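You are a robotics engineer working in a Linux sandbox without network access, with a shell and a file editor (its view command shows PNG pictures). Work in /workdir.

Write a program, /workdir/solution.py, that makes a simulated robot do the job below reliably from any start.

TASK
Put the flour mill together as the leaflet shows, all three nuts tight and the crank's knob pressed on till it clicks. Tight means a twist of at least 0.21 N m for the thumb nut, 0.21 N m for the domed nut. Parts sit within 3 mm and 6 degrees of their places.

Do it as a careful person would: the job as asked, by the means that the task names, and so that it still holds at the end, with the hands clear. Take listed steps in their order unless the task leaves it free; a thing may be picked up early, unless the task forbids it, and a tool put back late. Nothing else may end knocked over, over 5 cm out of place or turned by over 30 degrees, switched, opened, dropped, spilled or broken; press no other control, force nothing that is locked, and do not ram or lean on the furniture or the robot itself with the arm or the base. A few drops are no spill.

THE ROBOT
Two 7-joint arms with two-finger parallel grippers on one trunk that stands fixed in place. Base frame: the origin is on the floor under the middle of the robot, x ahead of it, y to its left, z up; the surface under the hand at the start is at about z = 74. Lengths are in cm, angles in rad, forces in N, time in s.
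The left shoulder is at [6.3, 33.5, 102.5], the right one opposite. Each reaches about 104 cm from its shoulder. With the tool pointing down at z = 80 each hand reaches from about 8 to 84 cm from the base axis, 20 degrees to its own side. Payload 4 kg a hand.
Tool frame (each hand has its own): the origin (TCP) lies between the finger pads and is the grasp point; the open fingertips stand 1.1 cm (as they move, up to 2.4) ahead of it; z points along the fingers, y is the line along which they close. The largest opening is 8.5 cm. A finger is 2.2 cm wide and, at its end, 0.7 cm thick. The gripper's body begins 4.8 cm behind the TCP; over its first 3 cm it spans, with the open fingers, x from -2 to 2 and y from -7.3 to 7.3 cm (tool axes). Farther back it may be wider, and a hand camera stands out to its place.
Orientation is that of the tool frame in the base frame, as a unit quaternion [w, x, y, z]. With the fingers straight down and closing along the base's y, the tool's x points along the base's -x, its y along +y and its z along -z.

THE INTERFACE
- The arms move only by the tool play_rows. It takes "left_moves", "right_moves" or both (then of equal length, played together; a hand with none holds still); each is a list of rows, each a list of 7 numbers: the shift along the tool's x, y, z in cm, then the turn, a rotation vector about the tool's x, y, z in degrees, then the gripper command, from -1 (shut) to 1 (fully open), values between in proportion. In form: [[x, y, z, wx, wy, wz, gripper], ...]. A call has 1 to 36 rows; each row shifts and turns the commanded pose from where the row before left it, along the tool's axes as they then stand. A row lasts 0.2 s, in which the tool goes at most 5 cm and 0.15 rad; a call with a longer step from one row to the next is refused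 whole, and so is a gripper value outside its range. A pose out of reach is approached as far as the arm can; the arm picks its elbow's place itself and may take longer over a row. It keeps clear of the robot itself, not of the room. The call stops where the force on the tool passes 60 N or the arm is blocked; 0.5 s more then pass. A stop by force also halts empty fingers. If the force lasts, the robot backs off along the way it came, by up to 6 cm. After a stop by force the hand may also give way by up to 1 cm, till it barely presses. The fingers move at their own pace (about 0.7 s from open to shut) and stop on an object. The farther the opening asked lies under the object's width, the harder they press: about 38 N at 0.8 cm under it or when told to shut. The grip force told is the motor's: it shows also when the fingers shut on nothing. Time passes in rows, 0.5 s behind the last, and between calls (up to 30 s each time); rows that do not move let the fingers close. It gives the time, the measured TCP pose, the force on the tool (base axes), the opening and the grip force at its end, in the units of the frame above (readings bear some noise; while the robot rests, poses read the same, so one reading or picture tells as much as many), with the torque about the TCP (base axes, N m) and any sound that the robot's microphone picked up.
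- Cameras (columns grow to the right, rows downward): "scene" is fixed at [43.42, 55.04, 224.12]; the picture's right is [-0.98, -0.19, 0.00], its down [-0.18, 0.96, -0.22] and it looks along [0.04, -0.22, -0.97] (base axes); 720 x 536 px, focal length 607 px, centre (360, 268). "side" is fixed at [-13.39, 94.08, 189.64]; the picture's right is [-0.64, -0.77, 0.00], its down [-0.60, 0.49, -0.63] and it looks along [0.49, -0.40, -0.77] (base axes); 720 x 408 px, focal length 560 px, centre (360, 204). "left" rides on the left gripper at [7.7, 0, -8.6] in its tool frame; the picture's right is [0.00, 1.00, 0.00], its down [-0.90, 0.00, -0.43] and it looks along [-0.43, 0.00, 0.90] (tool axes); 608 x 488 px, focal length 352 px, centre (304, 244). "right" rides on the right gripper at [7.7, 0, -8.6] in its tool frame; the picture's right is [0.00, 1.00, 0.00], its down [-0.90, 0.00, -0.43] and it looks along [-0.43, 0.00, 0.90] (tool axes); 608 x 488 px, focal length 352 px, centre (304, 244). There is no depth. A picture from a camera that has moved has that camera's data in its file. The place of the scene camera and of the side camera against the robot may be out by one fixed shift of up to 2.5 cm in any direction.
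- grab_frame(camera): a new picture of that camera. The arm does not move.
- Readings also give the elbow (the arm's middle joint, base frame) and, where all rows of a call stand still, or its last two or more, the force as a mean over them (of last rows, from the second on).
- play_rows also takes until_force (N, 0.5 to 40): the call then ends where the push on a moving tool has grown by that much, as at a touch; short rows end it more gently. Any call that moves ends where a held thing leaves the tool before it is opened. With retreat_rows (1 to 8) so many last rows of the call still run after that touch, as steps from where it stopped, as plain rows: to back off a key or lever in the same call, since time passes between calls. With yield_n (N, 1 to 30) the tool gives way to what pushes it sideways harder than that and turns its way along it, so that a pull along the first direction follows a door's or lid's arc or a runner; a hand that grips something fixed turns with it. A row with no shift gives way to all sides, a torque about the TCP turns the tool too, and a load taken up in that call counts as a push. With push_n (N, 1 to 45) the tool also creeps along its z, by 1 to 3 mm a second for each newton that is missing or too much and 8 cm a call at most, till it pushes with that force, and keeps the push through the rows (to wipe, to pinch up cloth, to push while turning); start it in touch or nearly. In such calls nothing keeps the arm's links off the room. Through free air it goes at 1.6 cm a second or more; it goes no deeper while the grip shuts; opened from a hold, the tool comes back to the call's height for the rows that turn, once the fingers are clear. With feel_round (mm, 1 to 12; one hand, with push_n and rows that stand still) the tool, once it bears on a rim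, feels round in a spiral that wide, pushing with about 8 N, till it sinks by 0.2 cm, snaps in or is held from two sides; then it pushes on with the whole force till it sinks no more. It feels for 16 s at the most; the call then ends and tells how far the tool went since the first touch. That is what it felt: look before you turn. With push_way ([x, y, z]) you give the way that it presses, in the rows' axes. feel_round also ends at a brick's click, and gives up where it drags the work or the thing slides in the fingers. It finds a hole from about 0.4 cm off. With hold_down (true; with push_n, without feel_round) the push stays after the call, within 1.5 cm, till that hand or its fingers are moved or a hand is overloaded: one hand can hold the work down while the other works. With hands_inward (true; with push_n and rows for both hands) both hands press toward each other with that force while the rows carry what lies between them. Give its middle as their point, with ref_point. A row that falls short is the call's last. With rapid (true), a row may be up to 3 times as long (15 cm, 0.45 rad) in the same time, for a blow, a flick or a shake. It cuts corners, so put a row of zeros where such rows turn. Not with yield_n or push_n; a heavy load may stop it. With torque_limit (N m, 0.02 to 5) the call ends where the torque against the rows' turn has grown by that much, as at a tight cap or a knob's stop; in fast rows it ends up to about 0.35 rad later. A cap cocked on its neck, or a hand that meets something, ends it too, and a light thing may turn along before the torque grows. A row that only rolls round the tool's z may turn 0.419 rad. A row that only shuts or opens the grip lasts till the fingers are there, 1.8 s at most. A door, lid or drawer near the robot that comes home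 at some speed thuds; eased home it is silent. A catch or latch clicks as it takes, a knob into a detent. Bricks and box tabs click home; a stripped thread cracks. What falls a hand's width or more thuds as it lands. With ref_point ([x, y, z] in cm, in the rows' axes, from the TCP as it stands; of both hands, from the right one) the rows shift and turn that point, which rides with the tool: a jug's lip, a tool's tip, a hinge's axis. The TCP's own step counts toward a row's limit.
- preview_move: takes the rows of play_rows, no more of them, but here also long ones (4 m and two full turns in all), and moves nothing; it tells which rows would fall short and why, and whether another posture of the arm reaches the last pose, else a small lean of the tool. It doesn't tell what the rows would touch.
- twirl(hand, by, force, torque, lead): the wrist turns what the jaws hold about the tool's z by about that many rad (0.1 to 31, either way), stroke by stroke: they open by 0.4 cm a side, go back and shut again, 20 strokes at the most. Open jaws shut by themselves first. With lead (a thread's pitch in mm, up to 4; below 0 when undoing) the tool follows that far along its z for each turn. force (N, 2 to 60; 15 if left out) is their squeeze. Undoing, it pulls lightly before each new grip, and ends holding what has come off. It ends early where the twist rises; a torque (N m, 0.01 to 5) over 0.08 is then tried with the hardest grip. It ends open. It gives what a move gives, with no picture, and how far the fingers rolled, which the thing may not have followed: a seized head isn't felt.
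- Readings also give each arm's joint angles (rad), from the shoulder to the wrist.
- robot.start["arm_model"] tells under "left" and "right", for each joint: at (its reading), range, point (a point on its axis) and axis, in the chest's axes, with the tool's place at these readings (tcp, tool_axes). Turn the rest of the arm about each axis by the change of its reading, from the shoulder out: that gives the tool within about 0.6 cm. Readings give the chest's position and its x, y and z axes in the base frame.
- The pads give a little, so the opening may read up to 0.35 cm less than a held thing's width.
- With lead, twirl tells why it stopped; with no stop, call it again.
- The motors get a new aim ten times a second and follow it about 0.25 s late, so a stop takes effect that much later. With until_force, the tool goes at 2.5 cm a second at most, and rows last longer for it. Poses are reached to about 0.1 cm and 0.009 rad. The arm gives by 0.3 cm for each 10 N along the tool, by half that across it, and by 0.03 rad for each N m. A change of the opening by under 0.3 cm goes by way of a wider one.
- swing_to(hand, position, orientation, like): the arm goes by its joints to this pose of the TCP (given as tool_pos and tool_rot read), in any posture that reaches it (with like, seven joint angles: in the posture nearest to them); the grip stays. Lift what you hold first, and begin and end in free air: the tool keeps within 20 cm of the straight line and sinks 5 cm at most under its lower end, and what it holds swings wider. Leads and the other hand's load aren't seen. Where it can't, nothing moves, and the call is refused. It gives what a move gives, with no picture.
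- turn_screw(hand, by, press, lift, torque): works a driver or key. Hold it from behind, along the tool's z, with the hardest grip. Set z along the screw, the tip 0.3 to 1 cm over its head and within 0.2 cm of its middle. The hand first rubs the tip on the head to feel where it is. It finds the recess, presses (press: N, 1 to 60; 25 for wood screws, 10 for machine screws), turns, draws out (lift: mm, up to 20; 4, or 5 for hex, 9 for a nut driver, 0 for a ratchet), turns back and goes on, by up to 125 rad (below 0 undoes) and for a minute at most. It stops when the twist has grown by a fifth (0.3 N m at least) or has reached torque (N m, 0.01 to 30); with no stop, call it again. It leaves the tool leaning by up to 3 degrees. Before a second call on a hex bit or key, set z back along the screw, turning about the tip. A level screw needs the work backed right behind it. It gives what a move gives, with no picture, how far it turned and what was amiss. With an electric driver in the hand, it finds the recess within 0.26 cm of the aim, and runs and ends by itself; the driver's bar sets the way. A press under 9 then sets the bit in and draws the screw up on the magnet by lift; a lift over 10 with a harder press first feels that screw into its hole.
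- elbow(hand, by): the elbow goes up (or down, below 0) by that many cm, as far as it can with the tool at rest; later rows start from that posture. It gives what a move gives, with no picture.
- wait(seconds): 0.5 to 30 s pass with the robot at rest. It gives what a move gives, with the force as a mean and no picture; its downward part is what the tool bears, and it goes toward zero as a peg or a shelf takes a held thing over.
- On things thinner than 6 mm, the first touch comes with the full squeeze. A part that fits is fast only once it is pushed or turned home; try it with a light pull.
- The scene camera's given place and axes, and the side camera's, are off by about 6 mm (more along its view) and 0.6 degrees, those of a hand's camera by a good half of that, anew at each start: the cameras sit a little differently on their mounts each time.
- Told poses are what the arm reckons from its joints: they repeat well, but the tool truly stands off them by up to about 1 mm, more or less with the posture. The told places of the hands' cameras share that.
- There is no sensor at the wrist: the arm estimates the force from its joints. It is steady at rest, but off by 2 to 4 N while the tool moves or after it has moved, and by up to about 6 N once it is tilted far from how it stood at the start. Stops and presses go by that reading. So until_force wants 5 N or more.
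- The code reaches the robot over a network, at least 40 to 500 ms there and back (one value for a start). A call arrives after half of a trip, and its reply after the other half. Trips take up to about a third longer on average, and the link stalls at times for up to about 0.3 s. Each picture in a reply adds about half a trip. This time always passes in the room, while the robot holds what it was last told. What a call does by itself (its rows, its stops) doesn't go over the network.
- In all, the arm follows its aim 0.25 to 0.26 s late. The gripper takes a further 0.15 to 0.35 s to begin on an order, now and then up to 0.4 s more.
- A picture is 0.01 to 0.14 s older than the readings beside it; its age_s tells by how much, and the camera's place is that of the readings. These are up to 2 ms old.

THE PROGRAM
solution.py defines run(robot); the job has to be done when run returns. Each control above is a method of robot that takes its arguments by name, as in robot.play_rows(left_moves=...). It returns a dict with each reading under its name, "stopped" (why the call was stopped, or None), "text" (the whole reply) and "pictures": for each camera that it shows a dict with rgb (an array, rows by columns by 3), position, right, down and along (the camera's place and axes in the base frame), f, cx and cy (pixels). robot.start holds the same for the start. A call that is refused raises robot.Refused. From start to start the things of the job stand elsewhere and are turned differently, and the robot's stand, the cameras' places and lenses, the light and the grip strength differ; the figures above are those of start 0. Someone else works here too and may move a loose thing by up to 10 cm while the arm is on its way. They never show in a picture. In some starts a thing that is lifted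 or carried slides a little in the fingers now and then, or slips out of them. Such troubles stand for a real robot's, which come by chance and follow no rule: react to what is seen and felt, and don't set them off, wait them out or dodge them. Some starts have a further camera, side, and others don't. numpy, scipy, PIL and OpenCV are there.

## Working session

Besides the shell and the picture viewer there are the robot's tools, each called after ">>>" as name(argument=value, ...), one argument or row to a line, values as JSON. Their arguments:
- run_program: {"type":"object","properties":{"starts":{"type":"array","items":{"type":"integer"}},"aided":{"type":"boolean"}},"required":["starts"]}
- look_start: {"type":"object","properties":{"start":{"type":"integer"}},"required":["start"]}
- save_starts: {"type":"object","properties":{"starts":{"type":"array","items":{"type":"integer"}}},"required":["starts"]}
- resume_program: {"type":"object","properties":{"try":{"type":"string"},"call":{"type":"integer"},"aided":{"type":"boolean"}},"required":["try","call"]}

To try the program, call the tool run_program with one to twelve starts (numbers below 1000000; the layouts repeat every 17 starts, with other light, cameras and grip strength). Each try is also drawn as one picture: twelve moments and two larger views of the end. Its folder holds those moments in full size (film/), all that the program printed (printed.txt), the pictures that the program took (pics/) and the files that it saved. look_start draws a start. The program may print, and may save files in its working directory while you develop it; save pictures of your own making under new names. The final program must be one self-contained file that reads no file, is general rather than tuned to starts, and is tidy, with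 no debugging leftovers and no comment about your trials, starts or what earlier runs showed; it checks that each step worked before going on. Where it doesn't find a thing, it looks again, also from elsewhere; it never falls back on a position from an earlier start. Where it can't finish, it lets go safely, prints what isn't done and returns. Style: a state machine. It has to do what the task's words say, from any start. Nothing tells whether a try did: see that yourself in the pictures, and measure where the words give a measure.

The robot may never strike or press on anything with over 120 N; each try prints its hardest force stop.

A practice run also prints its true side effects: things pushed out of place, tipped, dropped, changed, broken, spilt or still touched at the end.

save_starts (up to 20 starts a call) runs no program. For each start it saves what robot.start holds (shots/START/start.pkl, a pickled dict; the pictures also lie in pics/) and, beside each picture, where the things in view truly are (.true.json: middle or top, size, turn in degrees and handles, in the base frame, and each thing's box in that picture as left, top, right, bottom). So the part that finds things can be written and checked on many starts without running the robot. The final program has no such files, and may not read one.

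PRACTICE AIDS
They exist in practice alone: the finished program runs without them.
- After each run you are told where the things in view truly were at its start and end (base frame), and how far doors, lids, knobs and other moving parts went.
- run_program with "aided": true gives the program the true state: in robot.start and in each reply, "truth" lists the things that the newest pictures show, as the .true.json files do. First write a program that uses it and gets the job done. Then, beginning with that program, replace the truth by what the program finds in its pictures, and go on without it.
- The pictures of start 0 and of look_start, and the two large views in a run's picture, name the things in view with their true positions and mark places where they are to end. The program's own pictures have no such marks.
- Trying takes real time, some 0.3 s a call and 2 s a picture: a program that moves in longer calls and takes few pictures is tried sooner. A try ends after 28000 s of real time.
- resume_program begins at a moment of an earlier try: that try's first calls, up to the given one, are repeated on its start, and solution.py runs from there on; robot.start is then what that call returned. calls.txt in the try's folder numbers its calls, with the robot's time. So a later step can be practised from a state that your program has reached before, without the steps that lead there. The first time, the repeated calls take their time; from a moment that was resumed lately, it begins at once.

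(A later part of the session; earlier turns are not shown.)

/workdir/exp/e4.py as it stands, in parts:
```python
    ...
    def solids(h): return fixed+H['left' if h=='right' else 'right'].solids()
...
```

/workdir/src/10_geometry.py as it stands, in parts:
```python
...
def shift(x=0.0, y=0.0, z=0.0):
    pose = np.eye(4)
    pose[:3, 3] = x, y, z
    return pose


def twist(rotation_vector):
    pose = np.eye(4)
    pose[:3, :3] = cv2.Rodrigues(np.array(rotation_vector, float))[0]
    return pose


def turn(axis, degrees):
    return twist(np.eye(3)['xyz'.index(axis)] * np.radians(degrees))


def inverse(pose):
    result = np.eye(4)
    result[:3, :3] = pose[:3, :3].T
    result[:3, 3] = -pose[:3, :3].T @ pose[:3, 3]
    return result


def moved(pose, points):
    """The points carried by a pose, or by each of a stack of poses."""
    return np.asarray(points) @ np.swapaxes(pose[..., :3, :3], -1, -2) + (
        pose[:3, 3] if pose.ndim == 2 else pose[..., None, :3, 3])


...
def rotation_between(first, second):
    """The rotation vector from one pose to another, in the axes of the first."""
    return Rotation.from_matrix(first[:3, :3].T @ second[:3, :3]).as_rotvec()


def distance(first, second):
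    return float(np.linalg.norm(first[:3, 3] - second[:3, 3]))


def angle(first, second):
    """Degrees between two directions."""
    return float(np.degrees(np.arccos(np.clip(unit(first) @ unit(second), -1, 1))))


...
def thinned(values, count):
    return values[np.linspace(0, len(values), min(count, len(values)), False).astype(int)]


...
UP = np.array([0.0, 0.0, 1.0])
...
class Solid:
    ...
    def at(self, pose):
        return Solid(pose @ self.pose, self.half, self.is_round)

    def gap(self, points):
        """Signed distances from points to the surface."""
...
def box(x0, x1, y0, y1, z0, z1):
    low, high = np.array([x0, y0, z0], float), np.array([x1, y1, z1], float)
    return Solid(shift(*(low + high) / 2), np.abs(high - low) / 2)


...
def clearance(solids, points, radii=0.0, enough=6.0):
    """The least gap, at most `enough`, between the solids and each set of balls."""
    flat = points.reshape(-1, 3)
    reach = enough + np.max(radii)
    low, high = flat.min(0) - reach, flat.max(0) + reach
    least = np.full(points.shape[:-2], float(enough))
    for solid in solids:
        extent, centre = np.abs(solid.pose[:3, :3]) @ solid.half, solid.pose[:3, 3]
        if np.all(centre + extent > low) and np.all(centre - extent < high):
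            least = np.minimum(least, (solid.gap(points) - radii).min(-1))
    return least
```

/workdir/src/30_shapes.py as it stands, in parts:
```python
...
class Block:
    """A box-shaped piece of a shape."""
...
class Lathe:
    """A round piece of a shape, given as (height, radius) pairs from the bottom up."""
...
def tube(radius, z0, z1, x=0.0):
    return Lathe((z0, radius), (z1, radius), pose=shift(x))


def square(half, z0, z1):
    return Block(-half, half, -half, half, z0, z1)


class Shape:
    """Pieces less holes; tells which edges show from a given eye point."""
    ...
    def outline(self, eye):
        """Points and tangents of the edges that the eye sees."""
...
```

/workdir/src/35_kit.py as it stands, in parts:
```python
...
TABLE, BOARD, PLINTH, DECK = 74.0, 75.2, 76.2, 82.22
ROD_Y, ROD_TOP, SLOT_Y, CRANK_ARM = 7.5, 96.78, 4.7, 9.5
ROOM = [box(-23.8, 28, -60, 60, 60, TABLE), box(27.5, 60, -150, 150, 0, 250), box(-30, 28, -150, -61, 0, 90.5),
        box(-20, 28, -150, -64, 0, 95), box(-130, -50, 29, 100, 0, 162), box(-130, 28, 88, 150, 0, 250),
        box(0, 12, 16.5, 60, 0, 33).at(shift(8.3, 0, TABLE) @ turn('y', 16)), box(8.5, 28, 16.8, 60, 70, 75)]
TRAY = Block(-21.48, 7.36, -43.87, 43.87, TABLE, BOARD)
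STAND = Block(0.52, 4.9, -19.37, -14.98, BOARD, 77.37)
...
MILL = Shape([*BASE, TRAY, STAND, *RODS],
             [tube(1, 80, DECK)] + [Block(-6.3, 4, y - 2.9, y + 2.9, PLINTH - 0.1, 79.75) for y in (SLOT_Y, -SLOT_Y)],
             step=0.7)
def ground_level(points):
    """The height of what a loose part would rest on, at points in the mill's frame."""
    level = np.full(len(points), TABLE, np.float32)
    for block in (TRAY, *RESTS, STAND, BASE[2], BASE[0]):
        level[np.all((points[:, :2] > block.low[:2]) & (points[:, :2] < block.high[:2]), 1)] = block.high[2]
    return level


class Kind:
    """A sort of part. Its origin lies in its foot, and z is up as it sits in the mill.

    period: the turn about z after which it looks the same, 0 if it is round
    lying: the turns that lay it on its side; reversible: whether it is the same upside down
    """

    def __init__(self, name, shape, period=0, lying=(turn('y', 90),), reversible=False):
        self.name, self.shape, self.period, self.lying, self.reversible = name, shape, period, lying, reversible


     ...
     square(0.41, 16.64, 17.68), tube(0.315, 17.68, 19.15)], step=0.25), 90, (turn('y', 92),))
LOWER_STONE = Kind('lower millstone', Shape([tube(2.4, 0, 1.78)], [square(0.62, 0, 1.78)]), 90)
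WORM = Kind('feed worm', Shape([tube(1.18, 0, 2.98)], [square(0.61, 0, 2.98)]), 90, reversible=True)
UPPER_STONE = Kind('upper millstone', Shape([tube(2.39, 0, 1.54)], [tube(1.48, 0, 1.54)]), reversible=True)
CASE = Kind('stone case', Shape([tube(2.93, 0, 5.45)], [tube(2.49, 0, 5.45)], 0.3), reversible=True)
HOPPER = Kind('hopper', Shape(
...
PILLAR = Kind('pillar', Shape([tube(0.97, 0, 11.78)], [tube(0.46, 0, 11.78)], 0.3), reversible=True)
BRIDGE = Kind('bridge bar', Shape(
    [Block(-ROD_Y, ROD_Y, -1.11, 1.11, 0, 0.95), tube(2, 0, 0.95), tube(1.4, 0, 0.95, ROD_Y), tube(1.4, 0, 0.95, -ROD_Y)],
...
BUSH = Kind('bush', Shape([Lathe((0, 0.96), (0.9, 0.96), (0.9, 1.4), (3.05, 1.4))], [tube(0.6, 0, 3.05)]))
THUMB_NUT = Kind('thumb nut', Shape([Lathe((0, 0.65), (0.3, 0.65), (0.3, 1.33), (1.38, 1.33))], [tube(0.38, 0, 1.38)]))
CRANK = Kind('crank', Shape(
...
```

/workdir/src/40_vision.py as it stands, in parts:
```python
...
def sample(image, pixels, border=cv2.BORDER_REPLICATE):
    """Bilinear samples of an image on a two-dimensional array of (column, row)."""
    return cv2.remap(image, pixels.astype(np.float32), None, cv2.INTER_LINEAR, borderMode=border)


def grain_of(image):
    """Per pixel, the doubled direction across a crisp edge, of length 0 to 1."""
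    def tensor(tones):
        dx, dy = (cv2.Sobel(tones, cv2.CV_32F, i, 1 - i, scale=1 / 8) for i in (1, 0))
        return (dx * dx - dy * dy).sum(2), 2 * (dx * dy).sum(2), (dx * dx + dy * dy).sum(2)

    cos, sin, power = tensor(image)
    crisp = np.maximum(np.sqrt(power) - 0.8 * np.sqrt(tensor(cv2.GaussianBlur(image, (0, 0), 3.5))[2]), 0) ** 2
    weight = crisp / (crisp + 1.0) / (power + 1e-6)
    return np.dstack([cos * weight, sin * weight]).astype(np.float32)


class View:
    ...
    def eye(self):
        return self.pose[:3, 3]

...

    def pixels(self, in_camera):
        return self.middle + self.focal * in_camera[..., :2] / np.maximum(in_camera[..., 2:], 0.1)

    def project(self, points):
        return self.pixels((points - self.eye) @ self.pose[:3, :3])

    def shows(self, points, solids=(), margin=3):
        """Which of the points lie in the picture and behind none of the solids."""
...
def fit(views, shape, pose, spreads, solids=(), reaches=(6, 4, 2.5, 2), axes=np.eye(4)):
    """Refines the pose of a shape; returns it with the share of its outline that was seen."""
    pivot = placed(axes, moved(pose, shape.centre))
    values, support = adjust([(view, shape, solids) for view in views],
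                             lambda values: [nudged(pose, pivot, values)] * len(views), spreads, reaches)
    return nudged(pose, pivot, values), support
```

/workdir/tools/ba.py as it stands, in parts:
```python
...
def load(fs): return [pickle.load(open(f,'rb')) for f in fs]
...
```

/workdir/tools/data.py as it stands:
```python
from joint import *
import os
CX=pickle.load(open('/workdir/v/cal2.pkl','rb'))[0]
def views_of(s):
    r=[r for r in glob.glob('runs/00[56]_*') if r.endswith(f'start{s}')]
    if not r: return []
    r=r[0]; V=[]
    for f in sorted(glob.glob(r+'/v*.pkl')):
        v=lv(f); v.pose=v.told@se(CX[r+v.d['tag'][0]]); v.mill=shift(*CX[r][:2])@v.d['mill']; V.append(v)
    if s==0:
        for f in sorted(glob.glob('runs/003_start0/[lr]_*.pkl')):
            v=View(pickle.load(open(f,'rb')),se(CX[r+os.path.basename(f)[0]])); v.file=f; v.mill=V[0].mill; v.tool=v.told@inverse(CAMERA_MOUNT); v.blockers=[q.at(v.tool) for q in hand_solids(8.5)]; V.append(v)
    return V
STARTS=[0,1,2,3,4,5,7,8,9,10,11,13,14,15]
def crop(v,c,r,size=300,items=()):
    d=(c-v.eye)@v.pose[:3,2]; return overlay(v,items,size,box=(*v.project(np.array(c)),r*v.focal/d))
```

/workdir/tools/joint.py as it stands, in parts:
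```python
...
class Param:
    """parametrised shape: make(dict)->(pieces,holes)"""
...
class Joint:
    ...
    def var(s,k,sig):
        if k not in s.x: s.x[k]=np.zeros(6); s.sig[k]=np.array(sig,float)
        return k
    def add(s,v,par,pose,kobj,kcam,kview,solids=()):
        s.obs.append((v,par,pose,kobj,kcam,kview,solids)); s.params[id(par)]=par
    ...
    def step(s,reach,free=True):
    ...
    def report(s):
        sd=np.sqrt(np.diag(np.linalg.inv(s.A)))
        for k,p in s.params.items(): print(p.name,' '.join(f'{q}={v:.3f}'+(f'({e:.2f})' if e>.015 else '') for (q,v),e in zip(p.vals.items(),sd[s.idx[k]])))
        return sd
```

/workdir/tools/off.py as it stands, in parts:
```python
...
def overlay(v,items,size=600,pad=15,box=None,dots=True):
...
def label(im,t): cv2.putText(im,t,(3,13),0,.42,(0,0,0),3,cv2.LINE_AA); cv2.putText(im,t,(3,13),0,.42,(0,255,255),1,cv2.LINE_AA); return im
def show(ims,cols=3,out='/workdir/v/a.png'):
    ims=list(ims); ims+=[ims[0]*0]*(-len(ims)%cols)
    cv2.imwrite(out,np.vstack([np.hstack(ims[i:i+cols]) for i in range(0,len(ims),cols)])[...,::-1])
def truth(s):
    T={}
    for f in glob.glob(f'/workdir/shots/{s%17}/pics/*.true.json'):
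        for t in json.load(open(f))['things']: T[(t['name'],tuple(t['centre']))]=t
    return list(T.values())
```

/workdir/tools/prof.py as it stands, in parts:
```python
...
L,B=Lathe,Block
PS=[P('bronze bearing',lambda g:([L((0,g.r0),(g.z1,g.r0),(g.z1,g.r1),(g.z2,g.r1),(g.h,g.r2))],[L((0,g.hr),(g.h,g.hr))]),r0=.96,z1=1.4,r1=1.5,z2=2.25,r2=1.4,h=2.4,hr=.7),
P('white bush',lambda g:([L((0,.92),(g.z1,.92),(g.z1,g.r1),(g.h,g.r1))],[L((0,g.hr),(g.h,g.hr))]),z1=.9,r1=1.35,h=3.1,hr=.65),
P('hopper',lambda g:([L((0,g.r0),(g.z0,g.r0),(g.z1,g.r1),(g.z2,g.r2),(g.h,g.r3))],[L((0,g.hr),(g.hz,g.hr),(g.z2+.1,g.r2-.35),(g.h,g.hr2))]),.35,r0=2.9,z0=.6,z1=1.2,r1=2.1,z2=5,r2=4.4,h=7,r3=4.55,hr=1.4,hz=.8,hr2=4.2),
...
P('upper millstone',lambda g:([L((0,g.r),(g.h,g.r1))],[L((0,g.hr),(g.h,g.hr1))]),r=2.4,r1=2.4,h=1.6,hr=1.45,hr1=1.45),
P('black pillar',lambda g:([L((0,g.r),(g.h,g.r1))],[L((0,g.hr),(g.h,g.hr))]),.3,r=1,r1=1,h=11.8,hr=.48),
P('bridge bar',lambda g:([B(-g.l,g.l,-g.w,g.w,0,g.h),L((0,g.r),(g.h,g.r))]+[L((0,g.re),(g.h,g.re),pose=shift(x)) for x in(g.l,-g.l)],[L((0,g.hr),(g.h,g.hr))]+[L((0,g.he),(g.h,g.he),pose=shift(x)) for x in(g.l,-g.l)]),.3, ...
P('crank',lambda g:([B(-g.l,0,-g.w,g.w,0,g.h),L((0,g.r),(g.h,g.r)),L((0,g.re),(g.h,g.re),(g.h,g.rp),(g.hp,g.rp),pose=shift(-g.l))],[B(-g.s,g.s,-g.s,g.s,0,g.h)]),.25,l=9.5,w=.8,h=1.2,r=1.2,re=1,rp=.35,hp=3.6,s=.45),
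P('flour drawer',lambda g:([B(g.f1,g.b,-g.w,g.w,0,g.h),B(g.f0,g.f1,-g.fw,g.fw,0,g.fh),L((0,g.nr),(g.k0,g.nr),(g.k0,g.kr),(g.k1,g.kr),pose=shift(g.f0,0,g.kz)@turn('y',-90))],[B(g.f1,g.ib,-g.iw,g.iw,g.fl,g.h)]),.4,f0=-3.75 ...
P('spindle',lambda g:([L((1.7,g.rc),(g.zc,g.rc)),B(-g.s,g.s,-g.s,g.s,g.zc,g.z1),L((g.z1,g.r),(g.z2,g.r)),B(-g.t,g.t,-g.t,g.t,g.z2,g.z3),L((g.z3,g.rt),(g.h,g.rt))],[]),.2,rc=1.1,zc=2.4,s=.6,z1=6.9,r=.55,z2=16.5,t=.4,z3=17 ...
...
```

View /workdir/v/a.png

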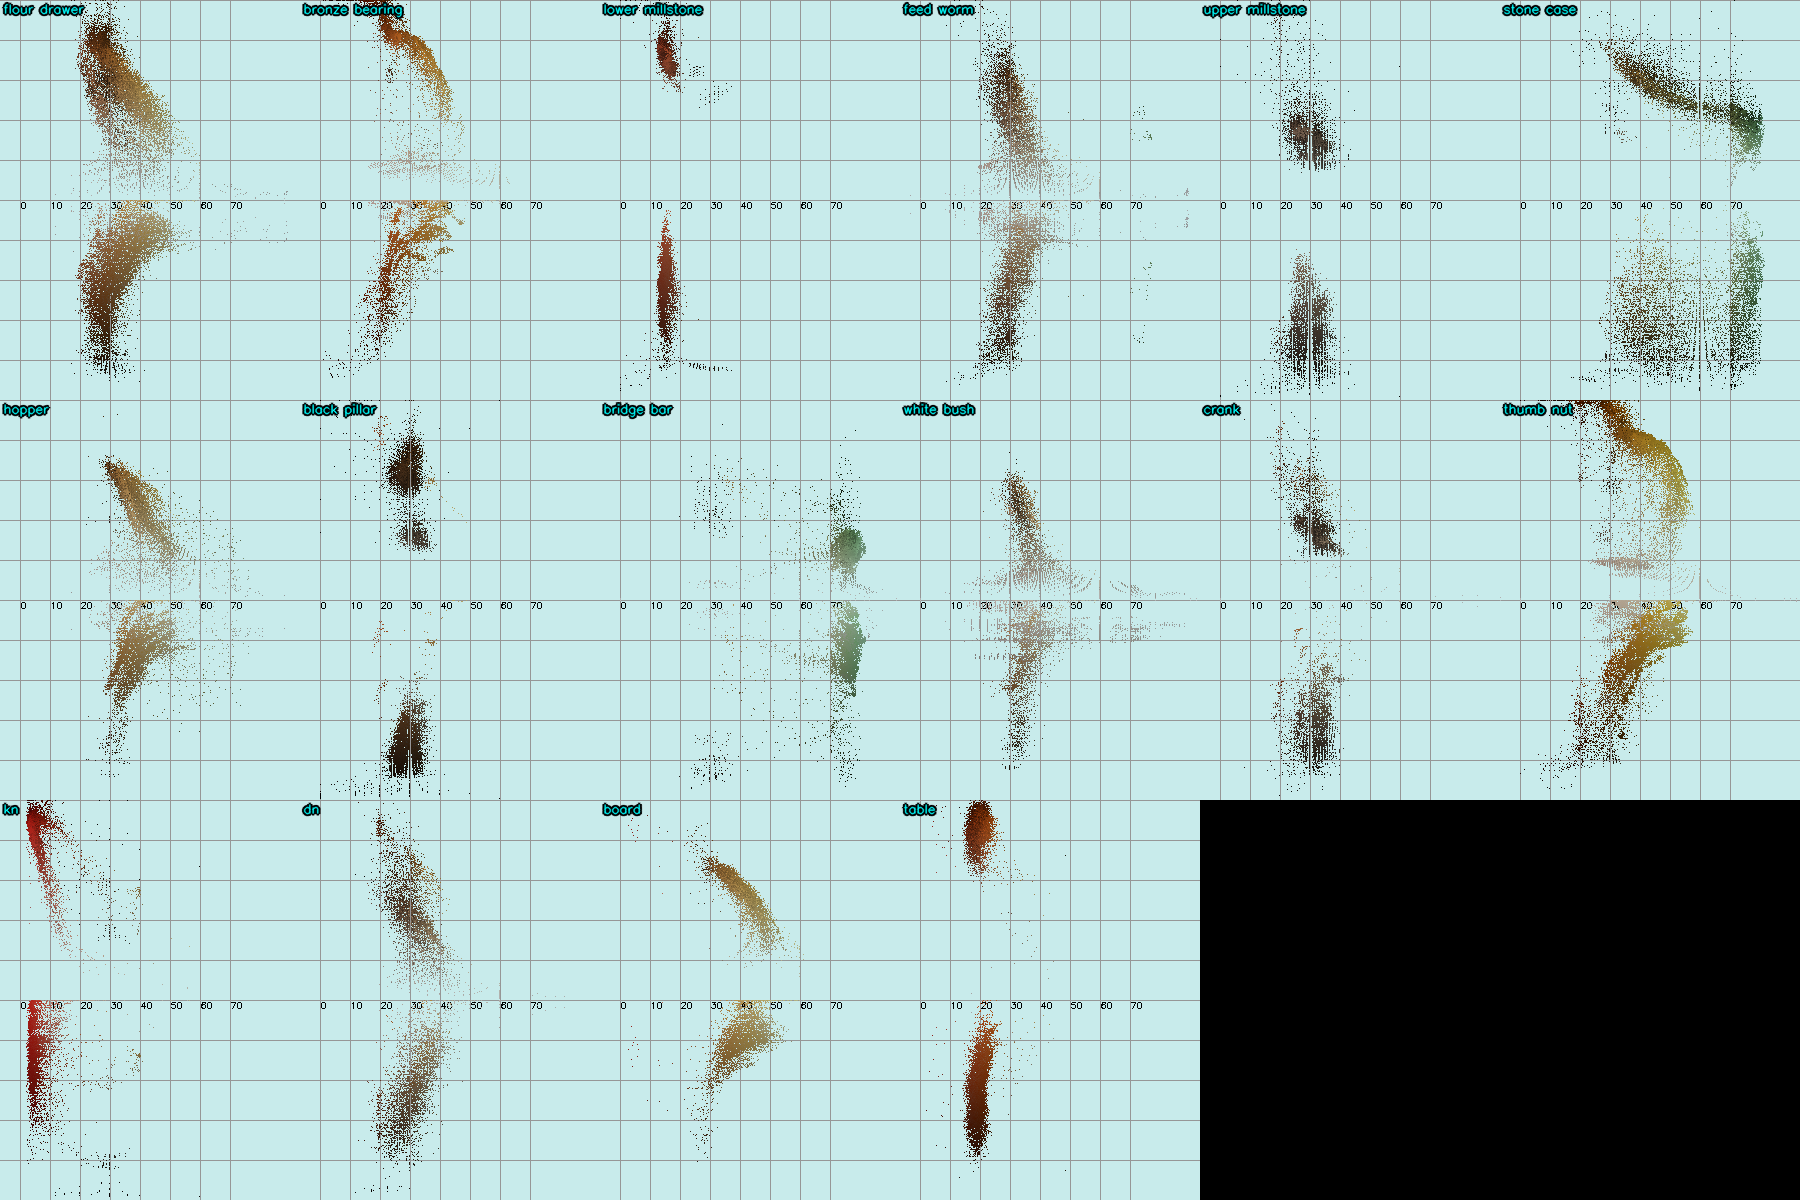

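```bash
cd /workdir && python3 - <<'E'
s=open('src/35_kit.py').read()
a=s.index('class Kind:')
s=s[:a]+'''# Colours, as lowest and highest (hue in degrees, saturation, value).
GLARE = [((-30, 0, 0.8), (330, 0.25, 1))]
WOOD = [((22, 0, 0), (60, 0.95, 1))]
DARK = [((22, 0, 0), (330, 0.85, 0.45)), ((-30, 0, 0), (330, 0.45, 0.75))]
GREEN = [((55, 0, 0), (330, 1, 1)), ((35, 0, 0), (55, 0.8, 0.6))]
WHITE = [((-30, 0, 0.55), (330, 0.33, 1)), ((27, 0, 0), (38, 0.5, 1))]
STEEL = [((-30, 0, 0), (330, 0.3, 1)), ((18, 0, 0), (40, 0.5, 1)), ((22, 0, 0), (36, 0.72, 0.65))]
BRONZE = [((19, 0.75, 0), (38, 1, 1)), ((30, 0.4, 0.9), (45, 1, 1))] + GLARE
BRASS = [((27, 0.72, 0), (60, 1, 1)), ((47, 0.2, 0.7), (62, 1, 1))] + GLARE
BRICK = [((8, 0.5, 0), (18.5, 0.88, 1))]
RED = [((-15, 0.4, 0), (12, 1, 1))]


class Kind:
    """A sort of part. Its origin lies in its foot, and z is up as it sits in the mill.

    period: the turn about z after which it looks the same, 0 if it is round
    lying: the turns that lay it on its side; reversible: whether it is the same upside down
    """

    def __init__(self, name, colour, shape, period=0, lying=(turn('y', 90),), reversible=False):
        self.name, self.colour, self.shape = name, colour, shape
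        self.period, self.lying, self.reversible = period, lying, reversible


DRAWER = Kind('drawer', WOOD, Shape(
    [Block(-3.5, 5.75, -2.78, 2.78, 0, 3.1), Block(-3.96, -3.5, -2.8, 2.8, 0, 3.47),
     Lathe((0, 0.47), (1, 0.47), (1, 0.89), (1.85, 0.89), pose=shift(-3.96, 0, 1.9) @ turn('y', -90))],
    [Block(-3.5, 5.35, -2.4, 2.4, 0.45, 3.1)], 0.4), 360, (turn('x', 90), turn('x', -90)))
BEARING = Kind('bearing', BRONZE, Shape(
    [Lathe((0, 0.96), (1.4, 0.96), (1.4, 1.51), (2.33, 1.51))], [tube(0.73, 0, 2.33)]), lying=(turn('y', 68),))
SPINDLE = Kind('spindle', STEEL, Shape(
    [Lathe((0, 0.57), (2.15, 0.57), (2.15, 1.11), (2.55, 1.11)), square(0.575, 2.55, 7.02), tube(0.58, 7.02, 16.64),
     square(0.41, 16.64, 17.68), tube(0.315, 17.68, 19.15)], step=0.25), 90, (turn('y', 92),))
LOWER_STONE = Kind('lower millstone', BRICK, Shape([tube(2.4, 0, 1.78)], [square(0.62, 0, 1.78)]), 90)
WORM = Kind('feed worm', STEEL, Shape([tube(1.18, 0, 2.98)], [square(0.61, 0, 2.98)]), 90, reversible=True)
UPPER_STONE = Kind('upper millstone', DARK, Shape([tube(2.39, 0, 1.54)], [tube(1.48, 0, 1.54)]), reversible=True)
CASE = Kind('stone case', GREEN, Shape([tube(2.93, 0, 5.45)], [tube(2.49, 0, 5.45)], 0.3), reversible=True)
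HOPPER = Kind('hopper', WOOD, Shape(
    [Lathe((0, 2.45), (0.6, 2.45), (0.6, 2.9), (1.1, 2.9), (1.1, 2.1), (5.4, 4.4), (7, 4.52))],
    [Lathe((0, 1.68), (0.9, 1.68), (5.5, 4.1), (7, 4.25))], 0.35), lying=(turn('y', 72),))
PILLAR = Kind('pillar', DARK, Shape([tube(0.97, 0, 11.78)], [tube(0.46, 0, 11.78)], 0.3), reversible=True)
BRIDGE = Kind('bridge bar', GREEN + GLARE, Shape(
    [Block(-ROD_Y, ROD_Y, -1.11, 1.11, 0, 0.95), tube(2, 0, 0.95), tube(1.4, 0, 0.95, ROD_Y), tube(1.4, 0, 0.95, -ROD_Y)],
    [tube(1, 0, 0.95), tube(0.43, 0, 0.95, ROD_Y), tube(0.43, 0, 0.95, -ROD_Y)], 0.3), 180, (), True)
BUSH = Kind('bush', WHITE, Shape([Lathe((0, 0.96), (0.9, 0.96), (0.9, 1.4), (3.05, 1.4))], [tube(0.6, 0, 3.05)]))
THUMB_NUT = Kind('thumb nut', BRASS, Shape(
    [Lathe((0, 0.65), (0.3, 0.65), (0.3, 1.33), (1.38, 1.33))], [tube(0.38, 0, 1.38)]))
CRANK = Kind('crank', DARK, Shape(
    [Block(0, CRANK_ARM, -0.8, 0.8, 0, 1.17), tube(1.29, 0, 1.17), tube(1.09, 0, 1.17, CRANK_ARM),
     tube(0.32, 1.17, 3.56, CRANK_ARM)], [square(0.44, 0, 1.17)], 0.25), 360, (turn('x', 90), turn('x', -90)))
DOMED_NUT = Kind('domed nut', STEEL, Shape([Lathe((0, 1.27), (1.6, 1.27), (2.2, 0.01))]))
KNOB = Kind('knob', RED, Shape([Lathe((0, 1.0), (1, 1.0), (2.3, 1.42), (3.2, 1.42), (4.0, 0.95), (4.3, 0.2))]),
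            lying=(turn('y', 79), turn('y', 92)))
'''
open('src/35_kit.py','w').write(s)
s=open('src/40_vision.py').read()
s=s.replace("def grain_of(image):","def grain_of(image, faint=1.0):").replace("(crisp + 1.0)","(crisp + faint ** 2)")
s=s.replace('''    def pixels(self''','''    def coloured(self, colour):
        """A mask of the pixels that have the colour."""
        tones = cv2.cvtColor(cv2.blur(self.rgb, (3, 3)).astype(np.float32) / 255, cv2.COLOR_RGB2HSV)
        tones[..., 0] = (tones[..., 0] + 30) % 360 - 30
        return np.max([cv2.inRange(tones, np.float64(low), np.float64(high)) for low, high in colour], 0)

    def pixels(self''')
open('src/40_vision.py','w').write(s)
E
cat > src/45_finder.py <<'E'


# ---------------------------------------------------------------- finding loose parts

def likeness(views, kind, pose, support, solids):
    """How well the views bear out a part, from the share of its outline that shows and from its colour."""
    core = moved(pose, kind.shape.core)
    shares = [sample(view.coloured(kind.colour), view.project(core)[None])[0][view.shows(core, solids)] / 255
              for view in views]
    shares = np.concatenate(shares)
    return support * min(1.0, 0.3 + 1.4 * shares.sum() / max(len(shares), 1))


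class Finder:
    """Tries the ways in which a part can rest on the table against the edges and colours in a set of views."""

    STEP, SCALE, LEVEL = 0.35, 9.0, 76.0
    CORNER, EXTENT = np.array([-34.0, -70.0]), np.array([70.0, 140.0])
    SURE, PLAUSIBLE = 0.56, 0.33

    def __init__(self, views, mill, solids):
        self.views, self.mill, self.solids = views, mill, solids
        x, y = np.meshgrid(*(np.arange(0, length, self.STEP) for length in self.EXTENT), indexing='ij')
        spots = np.c_[x.ravel(), y.ravel(), 0 * x.ravel()] + [*self.CORNER, 0]
        self.columns, self.ground = x.shape[1], ground_level(spots)
        spots[:, 2] = self.ground
        self.index = np.flatnonzero((np.abs(spots[:, 0] - 1) < 24) & (np.abs(spots[:, 1]) < 59)
                                    & (LEAFLET_FOOT.gap(spots) > 0))
        self.spots = spots[self.index].astype(np.float32)
        self.eyes = moved(inverse(mill), [view.eye for view in views]).astype(np.float32)
        slants = np.linalg.norm(self.spots[:, None, :2] - self.eyes[:, :2], axis=2) / (self.eyes[:, 2] - self.LEVEL)
        for slant, view in zip(slants.T, views):
            near = np.flatnonzero(slant < 1.2)
            slant[near] += 2 * ~view.shows(moved(mill, self.spots[near] + 1.5 * UP), solids, margin=15)
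        self.choice = np.argsort(slants, 1)[:, :4]
        self.valid = np.take_along_axis(slants, self.choice, 1) < 1.2
        self.charts = np.array([self.chart(view) for view in views])

    def from_above(self, view, image):
        plane = moved(self.mill, np.c_[self.CORNER + [[0, 0], [1, 0], [0, 1]], [self.LEVEL] * 3])
        origin, x, y = (plane - view.eye) @ view.pose[:3, :3]
        lens = np.c_[view.focal * np.eye(3)[:, :2], [*view.middle, 1]]
        return cv2.warpPerspective(image, lens @ np.c_[(y - origin) / self.SCALE, (x - origin) / self.SCALE, origin],
                                   tuple(int(length * self.SCALE) for length in self.EXTENT[::-1]),
                                   flags=cv2.INTER_LINEAR | cv2.WARP_INVERSE_MAP, borderMode=cv2.BORDER_REPLICATE)

    def chart(self, view):
        """The view from straight above: the strength of edges in eight directions, and a layer for a colour."""
        grain, layers = grain_of(self.from_above(view, view.image), 3.5), []
        for double in np.arange(8) * np.pi / 4:
            strength = np.maximum(grain @ np.float32([np.cos(double), np.sin(double)]), 0) ** 2
            layers.append(cv2.blur(cv2.dilate((255 * strength).astype(np.uint8), np.ones((3, 3))), (3, 3)))
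        return np.dstack(layers + layers[:1])

    def read(self, rows, heights, points, layers, count):
        """The mean of the charts at points set on some of the spots, over the steepest views of each spot."""
        choice, valid = self.choice[rows, :count], self.valid[rows, :count]
        eyes = self.eyes[choice][:, :, None]
        stretch = (eyes[..., 2] - self.LEVEL) / np.maximum(eyes[..., 2] - (heights[:, None, None] + points[:, 2]), 1)
        cell = choice[:, :, None]
        for axis in (0, 1):
            place = (self.spots[rows, axis, None, None] + points[:, axis] - eyes[..., axis]) * stretch
            place = (place + (eyes[..., axis] - float(self.CORNER[axis]))) * self.SCALE + 0.5
            size = self.charts.shape[1 + axis]
            cell = cell * size + np.clip(place, 0, size - 1).astype(int)
        return (self.charts.ravel()[cell * 9 + layers].mean(2) / 255 * valid).sum(1) / (valid.sum(1) + 0.25)

    def attitudes(self, kind, manner):
        """Attitudes of a part, each with its tilt over an edge of the tray and the spots where it may occur."""
        def spins(period):
            count = 1 + int(np.radians(period) * kind.shape.size / 1.4)
            return [turn('z', period * each / count) for each in range(count)]

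        if manner != 'leaning':
            found = {'upright': spins(kind.period),
                     'lying': [spin @ side for side in kind.lying for spin in spins(180 if kind.reversible else 360)],
                     'inverted': [spin @ turn('x', 180) for spin in spins(kind.period) if not kind.reversible]}
            return [(attitude, np.eye(4), True) for attitude in found[manner]]
        found = []
        for axis, sign in itertools.product((0, 1), (1, -1)):
            beyond = sign * (self.spots[:, axis] - (TRAY.high if sign > 0 else TRAY.low)[axis])
            near = (beyond > -1.5) & (beyond < 5) & (TRAY.solids[0].gap(self.spots) < 5)
            for tilt in np.radians([7, 14, 22, 30]):
                tip = twist(tilt * sign * np.cross(UP, np.eye(3)[axis]))
                found += [(spin, tip, near) for spin in spins(kind.period)]
        return found

    def guesses(self, kind, manner, free, count):
        """The likeliest poses, on the free spots, for a part that rests in the given manner."""
        shape, found = kind.shape, []
        for attitude, tip, allowed in self.attitudes(kind, manner):
            rows = np.flatnonzero(free & allowed)
            pose = tip @ attitude @ shift(*-shape.centre)
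            levels = moved(attitude, shape.points)[:, 2]
            feet = moved(pose, thinned(shape.points[levels < levels.min() + 0.1], 30))
            heights = np.zeros(len(rows), np.float32)
            for cell, foot in zip(np.round(feet[:, :2] / self.STEP).astype(int) @ [self.columns, 1], feet):
                np.maximum(heights, self.ground[self.index[rows] + cell] - foot[2], heights)
            points, tangents = (thinned(each, 60) for each in shape.outline(moved(inverse(pose), [2, 1, 60])))
            points, core = moved(pose, points).astype(np.float32), moved(pose, shape.core).astype(np.float32)
            tangents = tangents @ pose[:3, :3].T
            layers = np.round(np.arctan2(-tangents[:, 1], tangents[:, 0]) * 8 / np.pi).astype(int) % 8
            for few, views, kept in ((12, 2, 1500), (30, 3, 200), (60, 4, 30)):
                scores = (self.read(rows, heights, thinned(points, few), thinned(layers, few), views)
                          * np.minimum(0.1 + self.read(rows, heights, core[:few // 4], 8, views), 0.7))
                best = np.argsort(-scores)[:kept]
                rows, heights, scores = rows[best], heights[best], scores[best]
            found += [(score, np.r_[spot[:2], height], pose)
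                      for score, spot, height in zip(scores, self.spots[rows], heights)]
        chosen = []
        for _, centre, pose in sorted(found, key=lambda each: -each[0])[:600]:
            rivals = [other for middle, other in chosen if np.linalg.norm(middle - centre) < 1.5]
            if len(rivals) < 2 and all(np.linalg.norm(rotation_between(other, pose)) > 0.45 for other in rivals):
                chosen.append((centre, pose))
            if len(chosen) == count:
                break
        return [self.mill @ shift(*centre) @ pose for centre, pose in chosen]

    def sightings(self, kind, number, taken):
        """Scored poses for so many parts of a kind, outside the taken solids."""
        for chart, view in zip(self.charts, self.views):
            chart[..., 8] = self.from_above(view, view.coloured(kind.colour))
        rows = np.flatnonzero(self.valid[:, 0])
        around = np.float32(thinned(kind.shape.core, 16) - kind.shape.centre * [1, 1, 0])
        free = np.zeros(len(self.spots), bool)
        free[rows] = self.read(rows, self.spots[rows, 2], around, 8, 3) > 0.02
        free[free] = clearance(taken, moved(self.mill, self.spots[free] + UP)[:, None]) > 0.6
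        found = []
        for manner in ('upright', 'leaning', 'lying', 'inverted'):
            for guess in self.guesses(kind, manner, free, 2 * number + 2):
                centre = moved(inverse(self.mill) @ guess, kind.shape.centre)
                row = np.abs(self.spots - centre)[:, :2].sum(1).argmin()
                views = [self.views[each] for each in self.choice[row][self.valid[row]]]
                spreads = (0.3, 0.3, 0.2, 4, 4, 10) if manner == 'leaning' else (0.3, 0.3, 0.05, 1, 1, 10)
                pose, support = fit(views, kind.shape, guess, spreads, self.solids + taken, (4, 3, 2))
                found.append((likeness(views, kind, pose, support, self.solids + taken)
                              * (1 if manner == 'upright' else 0.9), pose))
            sure = [pose for score, pose in found if score > self.SURE]
            if kind.shape.size > 8 and sure and (number == 1 or any(distance(sure[0], each) > 5 for each in sure)):
                break
        return found

    def find(self, parts, taken):
        """Gives each of the parts a pose, or None; large parts go first, since small ones resemble bits of them."""
        kinds = sorted(dict.fromkeys(part.kind for part in parts), key=lambda kind: -kind.shape.size)
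        groups = [[kind] for kind in kinds if kind.shape.size > 6.5]
        for group in groups + [kinds[len(groups):]]:
            wanted = [part for part in parts if part.kind in group]
            found = [(score, kind, pose) for kind in group
                     for score, pose in self.sightings(kind, sum(part.kind is kind for part in wanted), taken)]
            for part in wanted:
                part.pose = None
            for score, kind, pose in sorted(found, key=lambda each: -each[0]):
                part = next((part for part in wanted if part.kind is kind and part.pose is None), None)
                if part and score > self.PLAUSIBLE and clearance(taken, moved(pose, kind.shape.core)) > -0.4:
                    part.pose, part.score = pose, score
                    taken = taken + [solid.at(pose) for solid in kind.shape.solids]
E
python3 - <<'E'
s=open('/workdir/src/35_kit.py').read()
s=s.replace('''ROOM = [box(-23.8''','''LEAFLET = box(0, 12, 16.5, 60, 0, 33).at(shift(8.3, 0, TABLE) @ turn('y', 16))
LEAFLET_FOOT = box(8.5, 28, 16.8, 60, 70, 75)
ROOM = [box(-23.8''').replace('''        box(0, 12, 16.5, 60, 0, 33).at(shift(8.3, 0, TABLE) @ turn('y', 16)), box(8.5, 28, 16.8, 60, 70, 75)]''','''        LEAFLET, LEAFLET_FOOT]''')
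open('/workdir/src/35_kit.py','w').write(s)
s=open('/workdir/src/10_geometry.py').read()
s=s.replace("low, high = flat.min(0) - reach, flat.max(0) + reach","low, high = flat.min(0, initial=1e9) - reach, flat.max(0, initial=-1e9) + reach")
open('/workdir/src/10_geometry.py','w').write(s)
E
cat > tools/find1.py <<'E'
from data import *
import time,types
KN={'flour drawer':DRAWER,'bronze bearing':BEARING,'lower millstone':LOWER_STONE,'feed worm':WORM,'upper millstone':UPPER_STONE,'stone case':CASE,'hopper':HOPPER,'black pillar':PILLAR,'bridge bar':BRIDGE,'white bush':BUSH,'thumb nut':THUMB_NUT,'crank':CRANK,'dn':DOMED_NUT,'kn':KNOB}
for s in map(int,sys.argv[1:]):
    V=[v for v in views_of(s) if '003' not in v.file[:9]]; mill=V[0].mill; sol=[q.at(mill) for q in MILL.solids[:2]+ROOM[6:7]]
    t0=time.time(); F=Finder(V,mill,sol); T=truth(s)
    P=[types.SimpleNamespace(kind=k,n=n,pose=None) for n,k in KN.items() for _ in range(2 if k in(DRAWER,PILLAR,THUMB_NUT) else 1)]
    F.find(P,[q.at(mill@shift(2.7,-17.2,75.2)) for q in SPINDLE.shape.solids]+[q.at(mill) for q in STAND.solids]); o=''
    for p in P:
        if p.pose is None: o+=f' [{p.n} MISSING]'; continue
        c=moved(p.pose,p.kind.shape.centre); o+=f' {p.score*100:.0f}'; tilt=angle(p.pose[:3,2],UP)
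        t=min([t for t in T if t['name']==p.n],key=lambda t:np.linalg.norm(t['centre']-c),default=None)
        if t and (np.linalg.norm(t['centre']-c)>.35 or abs(tilt-t['tilt'])>4): o+=f" [{p.n} {(c-t['centre']).round(1)} {tilt:.0f}/{t['tilt']}]"
        if not t: o+=f'({tilt:.0f})'
    print(s,f'{time.time()-t0:.0f}s',o); pickle.dump([(p.n,p.pose) for p in P],open(f'v/found{s}.pkl','wb'))
E
export OMP_NUM_THREADS=1 OPENBLAS_NUM_THREADS=1; time (python3 tools/find1.py 0 1 2 3 4 5 7 & python3 tools/find1.py 8 9 10 11 13 14 15; wait)
```

```text
0 38s  65 63 80 65 62 85 82 79 89 88 76 86 82 78 69 67(0) 59(79)
1 37s  74 74 70 66 70 90 86 84 83 79 76 84 72 [thumb nut MISSING] 70 76(0) 65(0)
2 35s  75 74 86 66 62 88 85 78 91 85 79 68 83 82 73 47(0) 84(0)
3 52s  65 58 [flour drawer [1.7 0.  0.1] 0/0] 77 87 63 88 80 76 91 90 67 80 83 67 60 54(0) 62(0)
4 52s  74 71 73 81 62 72 81 85 91 90 83 87 77 76 61 51(0) 88(0)
5 24s  74 72 78 69 73 87 84 82 92 91 83 81 84 79 75 57(0) 89(0)
7 25s  66 62 82 67 63 73 83 78 86 85 66 63 79 77 71 51(0) 78(0)
8 35s  69 68 73 68 65 89 82 58 83 83 76 56 80 78 70 50(0) 60(0)
9 36s  69 66 76 83 76 74 84 78 88 83 72 77 81 77 58 53(0) 46(92)
10 35s  74 73 76 82 70 87 79 86 91 89 79 85 72 38 72 35(0) 87(1)
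11 36s  68 66 82 73 62 89 75 84 91 87 83 88 81 79 73 48(0) 85(0)
13 58s  80 73 74 87 61 75 84 87 93 90 81 82 83 83 63 47(30) 75(0)
14 57s  70 59 [flour drawer [ 1.8 -0.   0. ] 0/0] 79 69 61 89 83 51 89 87 81 83 81 81 72 52(0) 73(0)
15 42s  70 61 74 64 66 88 68 72 88 87 76 56 79 78 69 63(0) 41(92)
real	5m0.232s
user	8m35.014s
sys	0m4.997s
```

```bash
cd /workdir && cat > tools/prof2.py <<'E'
from data import *
def P(name,f,step=.2,**vals): return Param(lambda d:f(type('o',(),d)),vals,step,.15,name)
L,B=Lathe,Block
PS=[P('kn',lambda g:([L((0,g.r0),(.6,g.r1),(1.2,g.r2),(2,g.r3),(2.7,g.r4),(3.3,g.r5),(g.z6,1),(g.z7,.55),(g.z8,.01))],[]),r0=1,r1=.97,r2=1.05,r3=1.33,r4=1.42,r5=1.35,z6=3.9,z7=4.2,z8=4.3),
P('dn',lambda g:([L((0,g.r0),(g.z1,g.r1),(g.z2,.01))],[]),r0=1.3,z1=1.6,r1=1.27,z2=2.2),
P('hopper',lambda g:([L((0,2.45),(g.za,2.45),(g.za,g.r0),(g.z0,g.r0),(g.z0,g.r1),(g.z2,g.r2),(g.h,g.r3))],[L((0,g.hr),(g.hz,g.hr),(g.z2+.1,g.r2-.35),(g.h,g.hr2))]),.35,za=.6,r0=2.9,z0=1.1,r1=2.1,z2=5.4,r2=4.3,h=7,r3=4.52,hr=1.68,hz=.9,hr2=4.25),
P('flour drawer',lambda g:([B(g.f1,g.b,-g.w,g.w,0,g.h),B(-3.96,g.f1,-g.fw,g.fw,0,g.fh),L((0,g.nr),(g.k0,g.nr),(g.k0,g.kr),(g.k1,g.kr),pose=shift(-3.96,0,g.kz)@turn('y',-90))],[B(g.f1,g.ib,-g.iw,g.iw,g.fl,g.h)]),.4,f1=-3.5,b=5.75,w=2.75,h=3.2,fw=2.8,fh=3.47,nr=.47,k0=1,kr=.9,k1=1.85,kz=1.9,ib=5.35,iw=2.38,fl=.45)]
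J=Joint(); z=J.var('z',[1e-4]*6); VS={s:views_of(s) for s in STARTS}; ims=[]
for p in PS:
    C=[]
    for s in STARTS:
        for i,(n,T) in enumerate(pickle.load(open(f'v/found{s}.pkl','rb'))):
            if n!=p.name or (n=='flour drawer' and s in(3,14)): continue
            c=moved(T,p.shape.centre); sol=[q.at(VS[s][0].mill) for q in MILL.solids[:2]]; up=T[2,2]>.99
            W=sorted([v for v in VS[s] if v.shows(c+np.vstack([np.eye(3),-np.eye(3)]),sol).all()],key=lambda v:np.linalg.norm(v.eye-c))
            if n=='dn' and s in(1,10,13,2): ims.append(label(crop(W[0],c,2.5,300,[(p.shape,T,())]),str(s)))
            if n in('kn','dn'): print(n,s,moved(inverse(VS[s][0].mill),c).round(1),end=';')
            if n=='dn' and s in(1,10,13): continue
            for v in W[:6 if s==0 else 3]: J.add(v,p,T,J.var((s,i),[.1,.1,.03,.2,.2,2] if up else [.2,.2,.1,3,3,3]),z,J.var((v.file,i),[.03]*6),sol)
for r in(4,3,3,2,2): print(round(J.step(r),3),end=' ')
J.report()
for p in PS:
    o=sorted([o for o in J.obs if o[1] is p],key=lambda q:np.linalg.norm(q[0].eye-q[2][:3,3])/(.2+np.sin(np.radians(angle(q[0].eye-q[2][:3,3],q[2][:3,2])))))
    ims+=[overlay(q[0],[(p.shape,J.pose(q),())],300,6) for q in o[:3]]
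for t in truth(1):
    if t['name']=='thumb nut':
        c=np.array(t['centre']); v=min([v for v in VS[1] if v.shows(c[None])[0]],key=lambda v:angle(v.eye-c,UP)); ims.append(crop(v,c,4,300))
show(ims,6)
E
time python3 tools/prof2.py
```

```text
kn 0 [ 17.1 -26.7  75.4];kn 1 [  9.  -26.1  76.1];kn 2 [ -7.8 -31.1  77.3];kn 3 [ -4.  -46.6  76.2];kn 4 [ -9.8 -16.   77.3];kn 5 [-16.1 -12.4  77.4];kn 7 [-13.4 -13.6  77.3];kn 8 [ 11.8 -30.7  76.2];kn 9 [  9.5 -32.8  75.5];kn 10 [ -8.2 -31.   77.3];kn 11 [-16.  -11.7  77.3];kn 13 [ 10.4 -34.6  76.2];kn 14 [-10.5 -46.5  76.1];kn 15 [  2.4 -46.6  75.4];dn 0 [  4.8 -46.9  75.1];dn 1 [ -7.3 -13.6  76.3];dn 2 [  7.2 -25.4  76.3];dn 3 [  3.6 -47.4  75.1];dn 4 [ -8.  -29.2  76.3];dn 5 [ 10.2 -26.1  75.1];dn 7 [-10.2 -42.2  76.3];dn 8 [-13.1 -42.1  76.3];dn 9 [ -5.6 -23.1  76.3];dn 10 [ 13.  -28.   75.1];dn 11 [  7.2 -29.8  76.3];dn 13 [  7.7 -45.4  75.6];dn 14 [-12.2 -12.6  76.3];dn 15 [-17.4 -10.1  76.3];0.663 0.76 0.767 0.775 0.775 kn r0=1.053(0.02) r1=1.065(0.03) r2=1.184(0.02) r3=1.361 r4=1.421 r5=1.396 z6=3.999(0.02) z7=4.117(0.03) z8=4.228(0.03)
dn r0=1.179(0.02) z1=1.655(0.03) r1=1.267 z2=2.200(0.15)
hopper za=0.746(0.04) r0=2.931 z0=0.760(0.04) r1=2.012(0.03) z2=4.847(0.05) r2=4.331(0.02) h=7.011 r3=4.522 hr=1.686 hz=0.913(0.05) hr2=4.250
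flour drawer f1=-3.436 b=5.796 w=2.840 h=3.076 fw=2.771 fh=3.521(0.02) nr=0.466 k0=0.916 kr=0.874 k1=1.769 kz=1.951(0.02) ib=5.401 iw=2.403 fl=0.434
real	0m16.286s
user	0m14.513s
sys	0m1.948s
```

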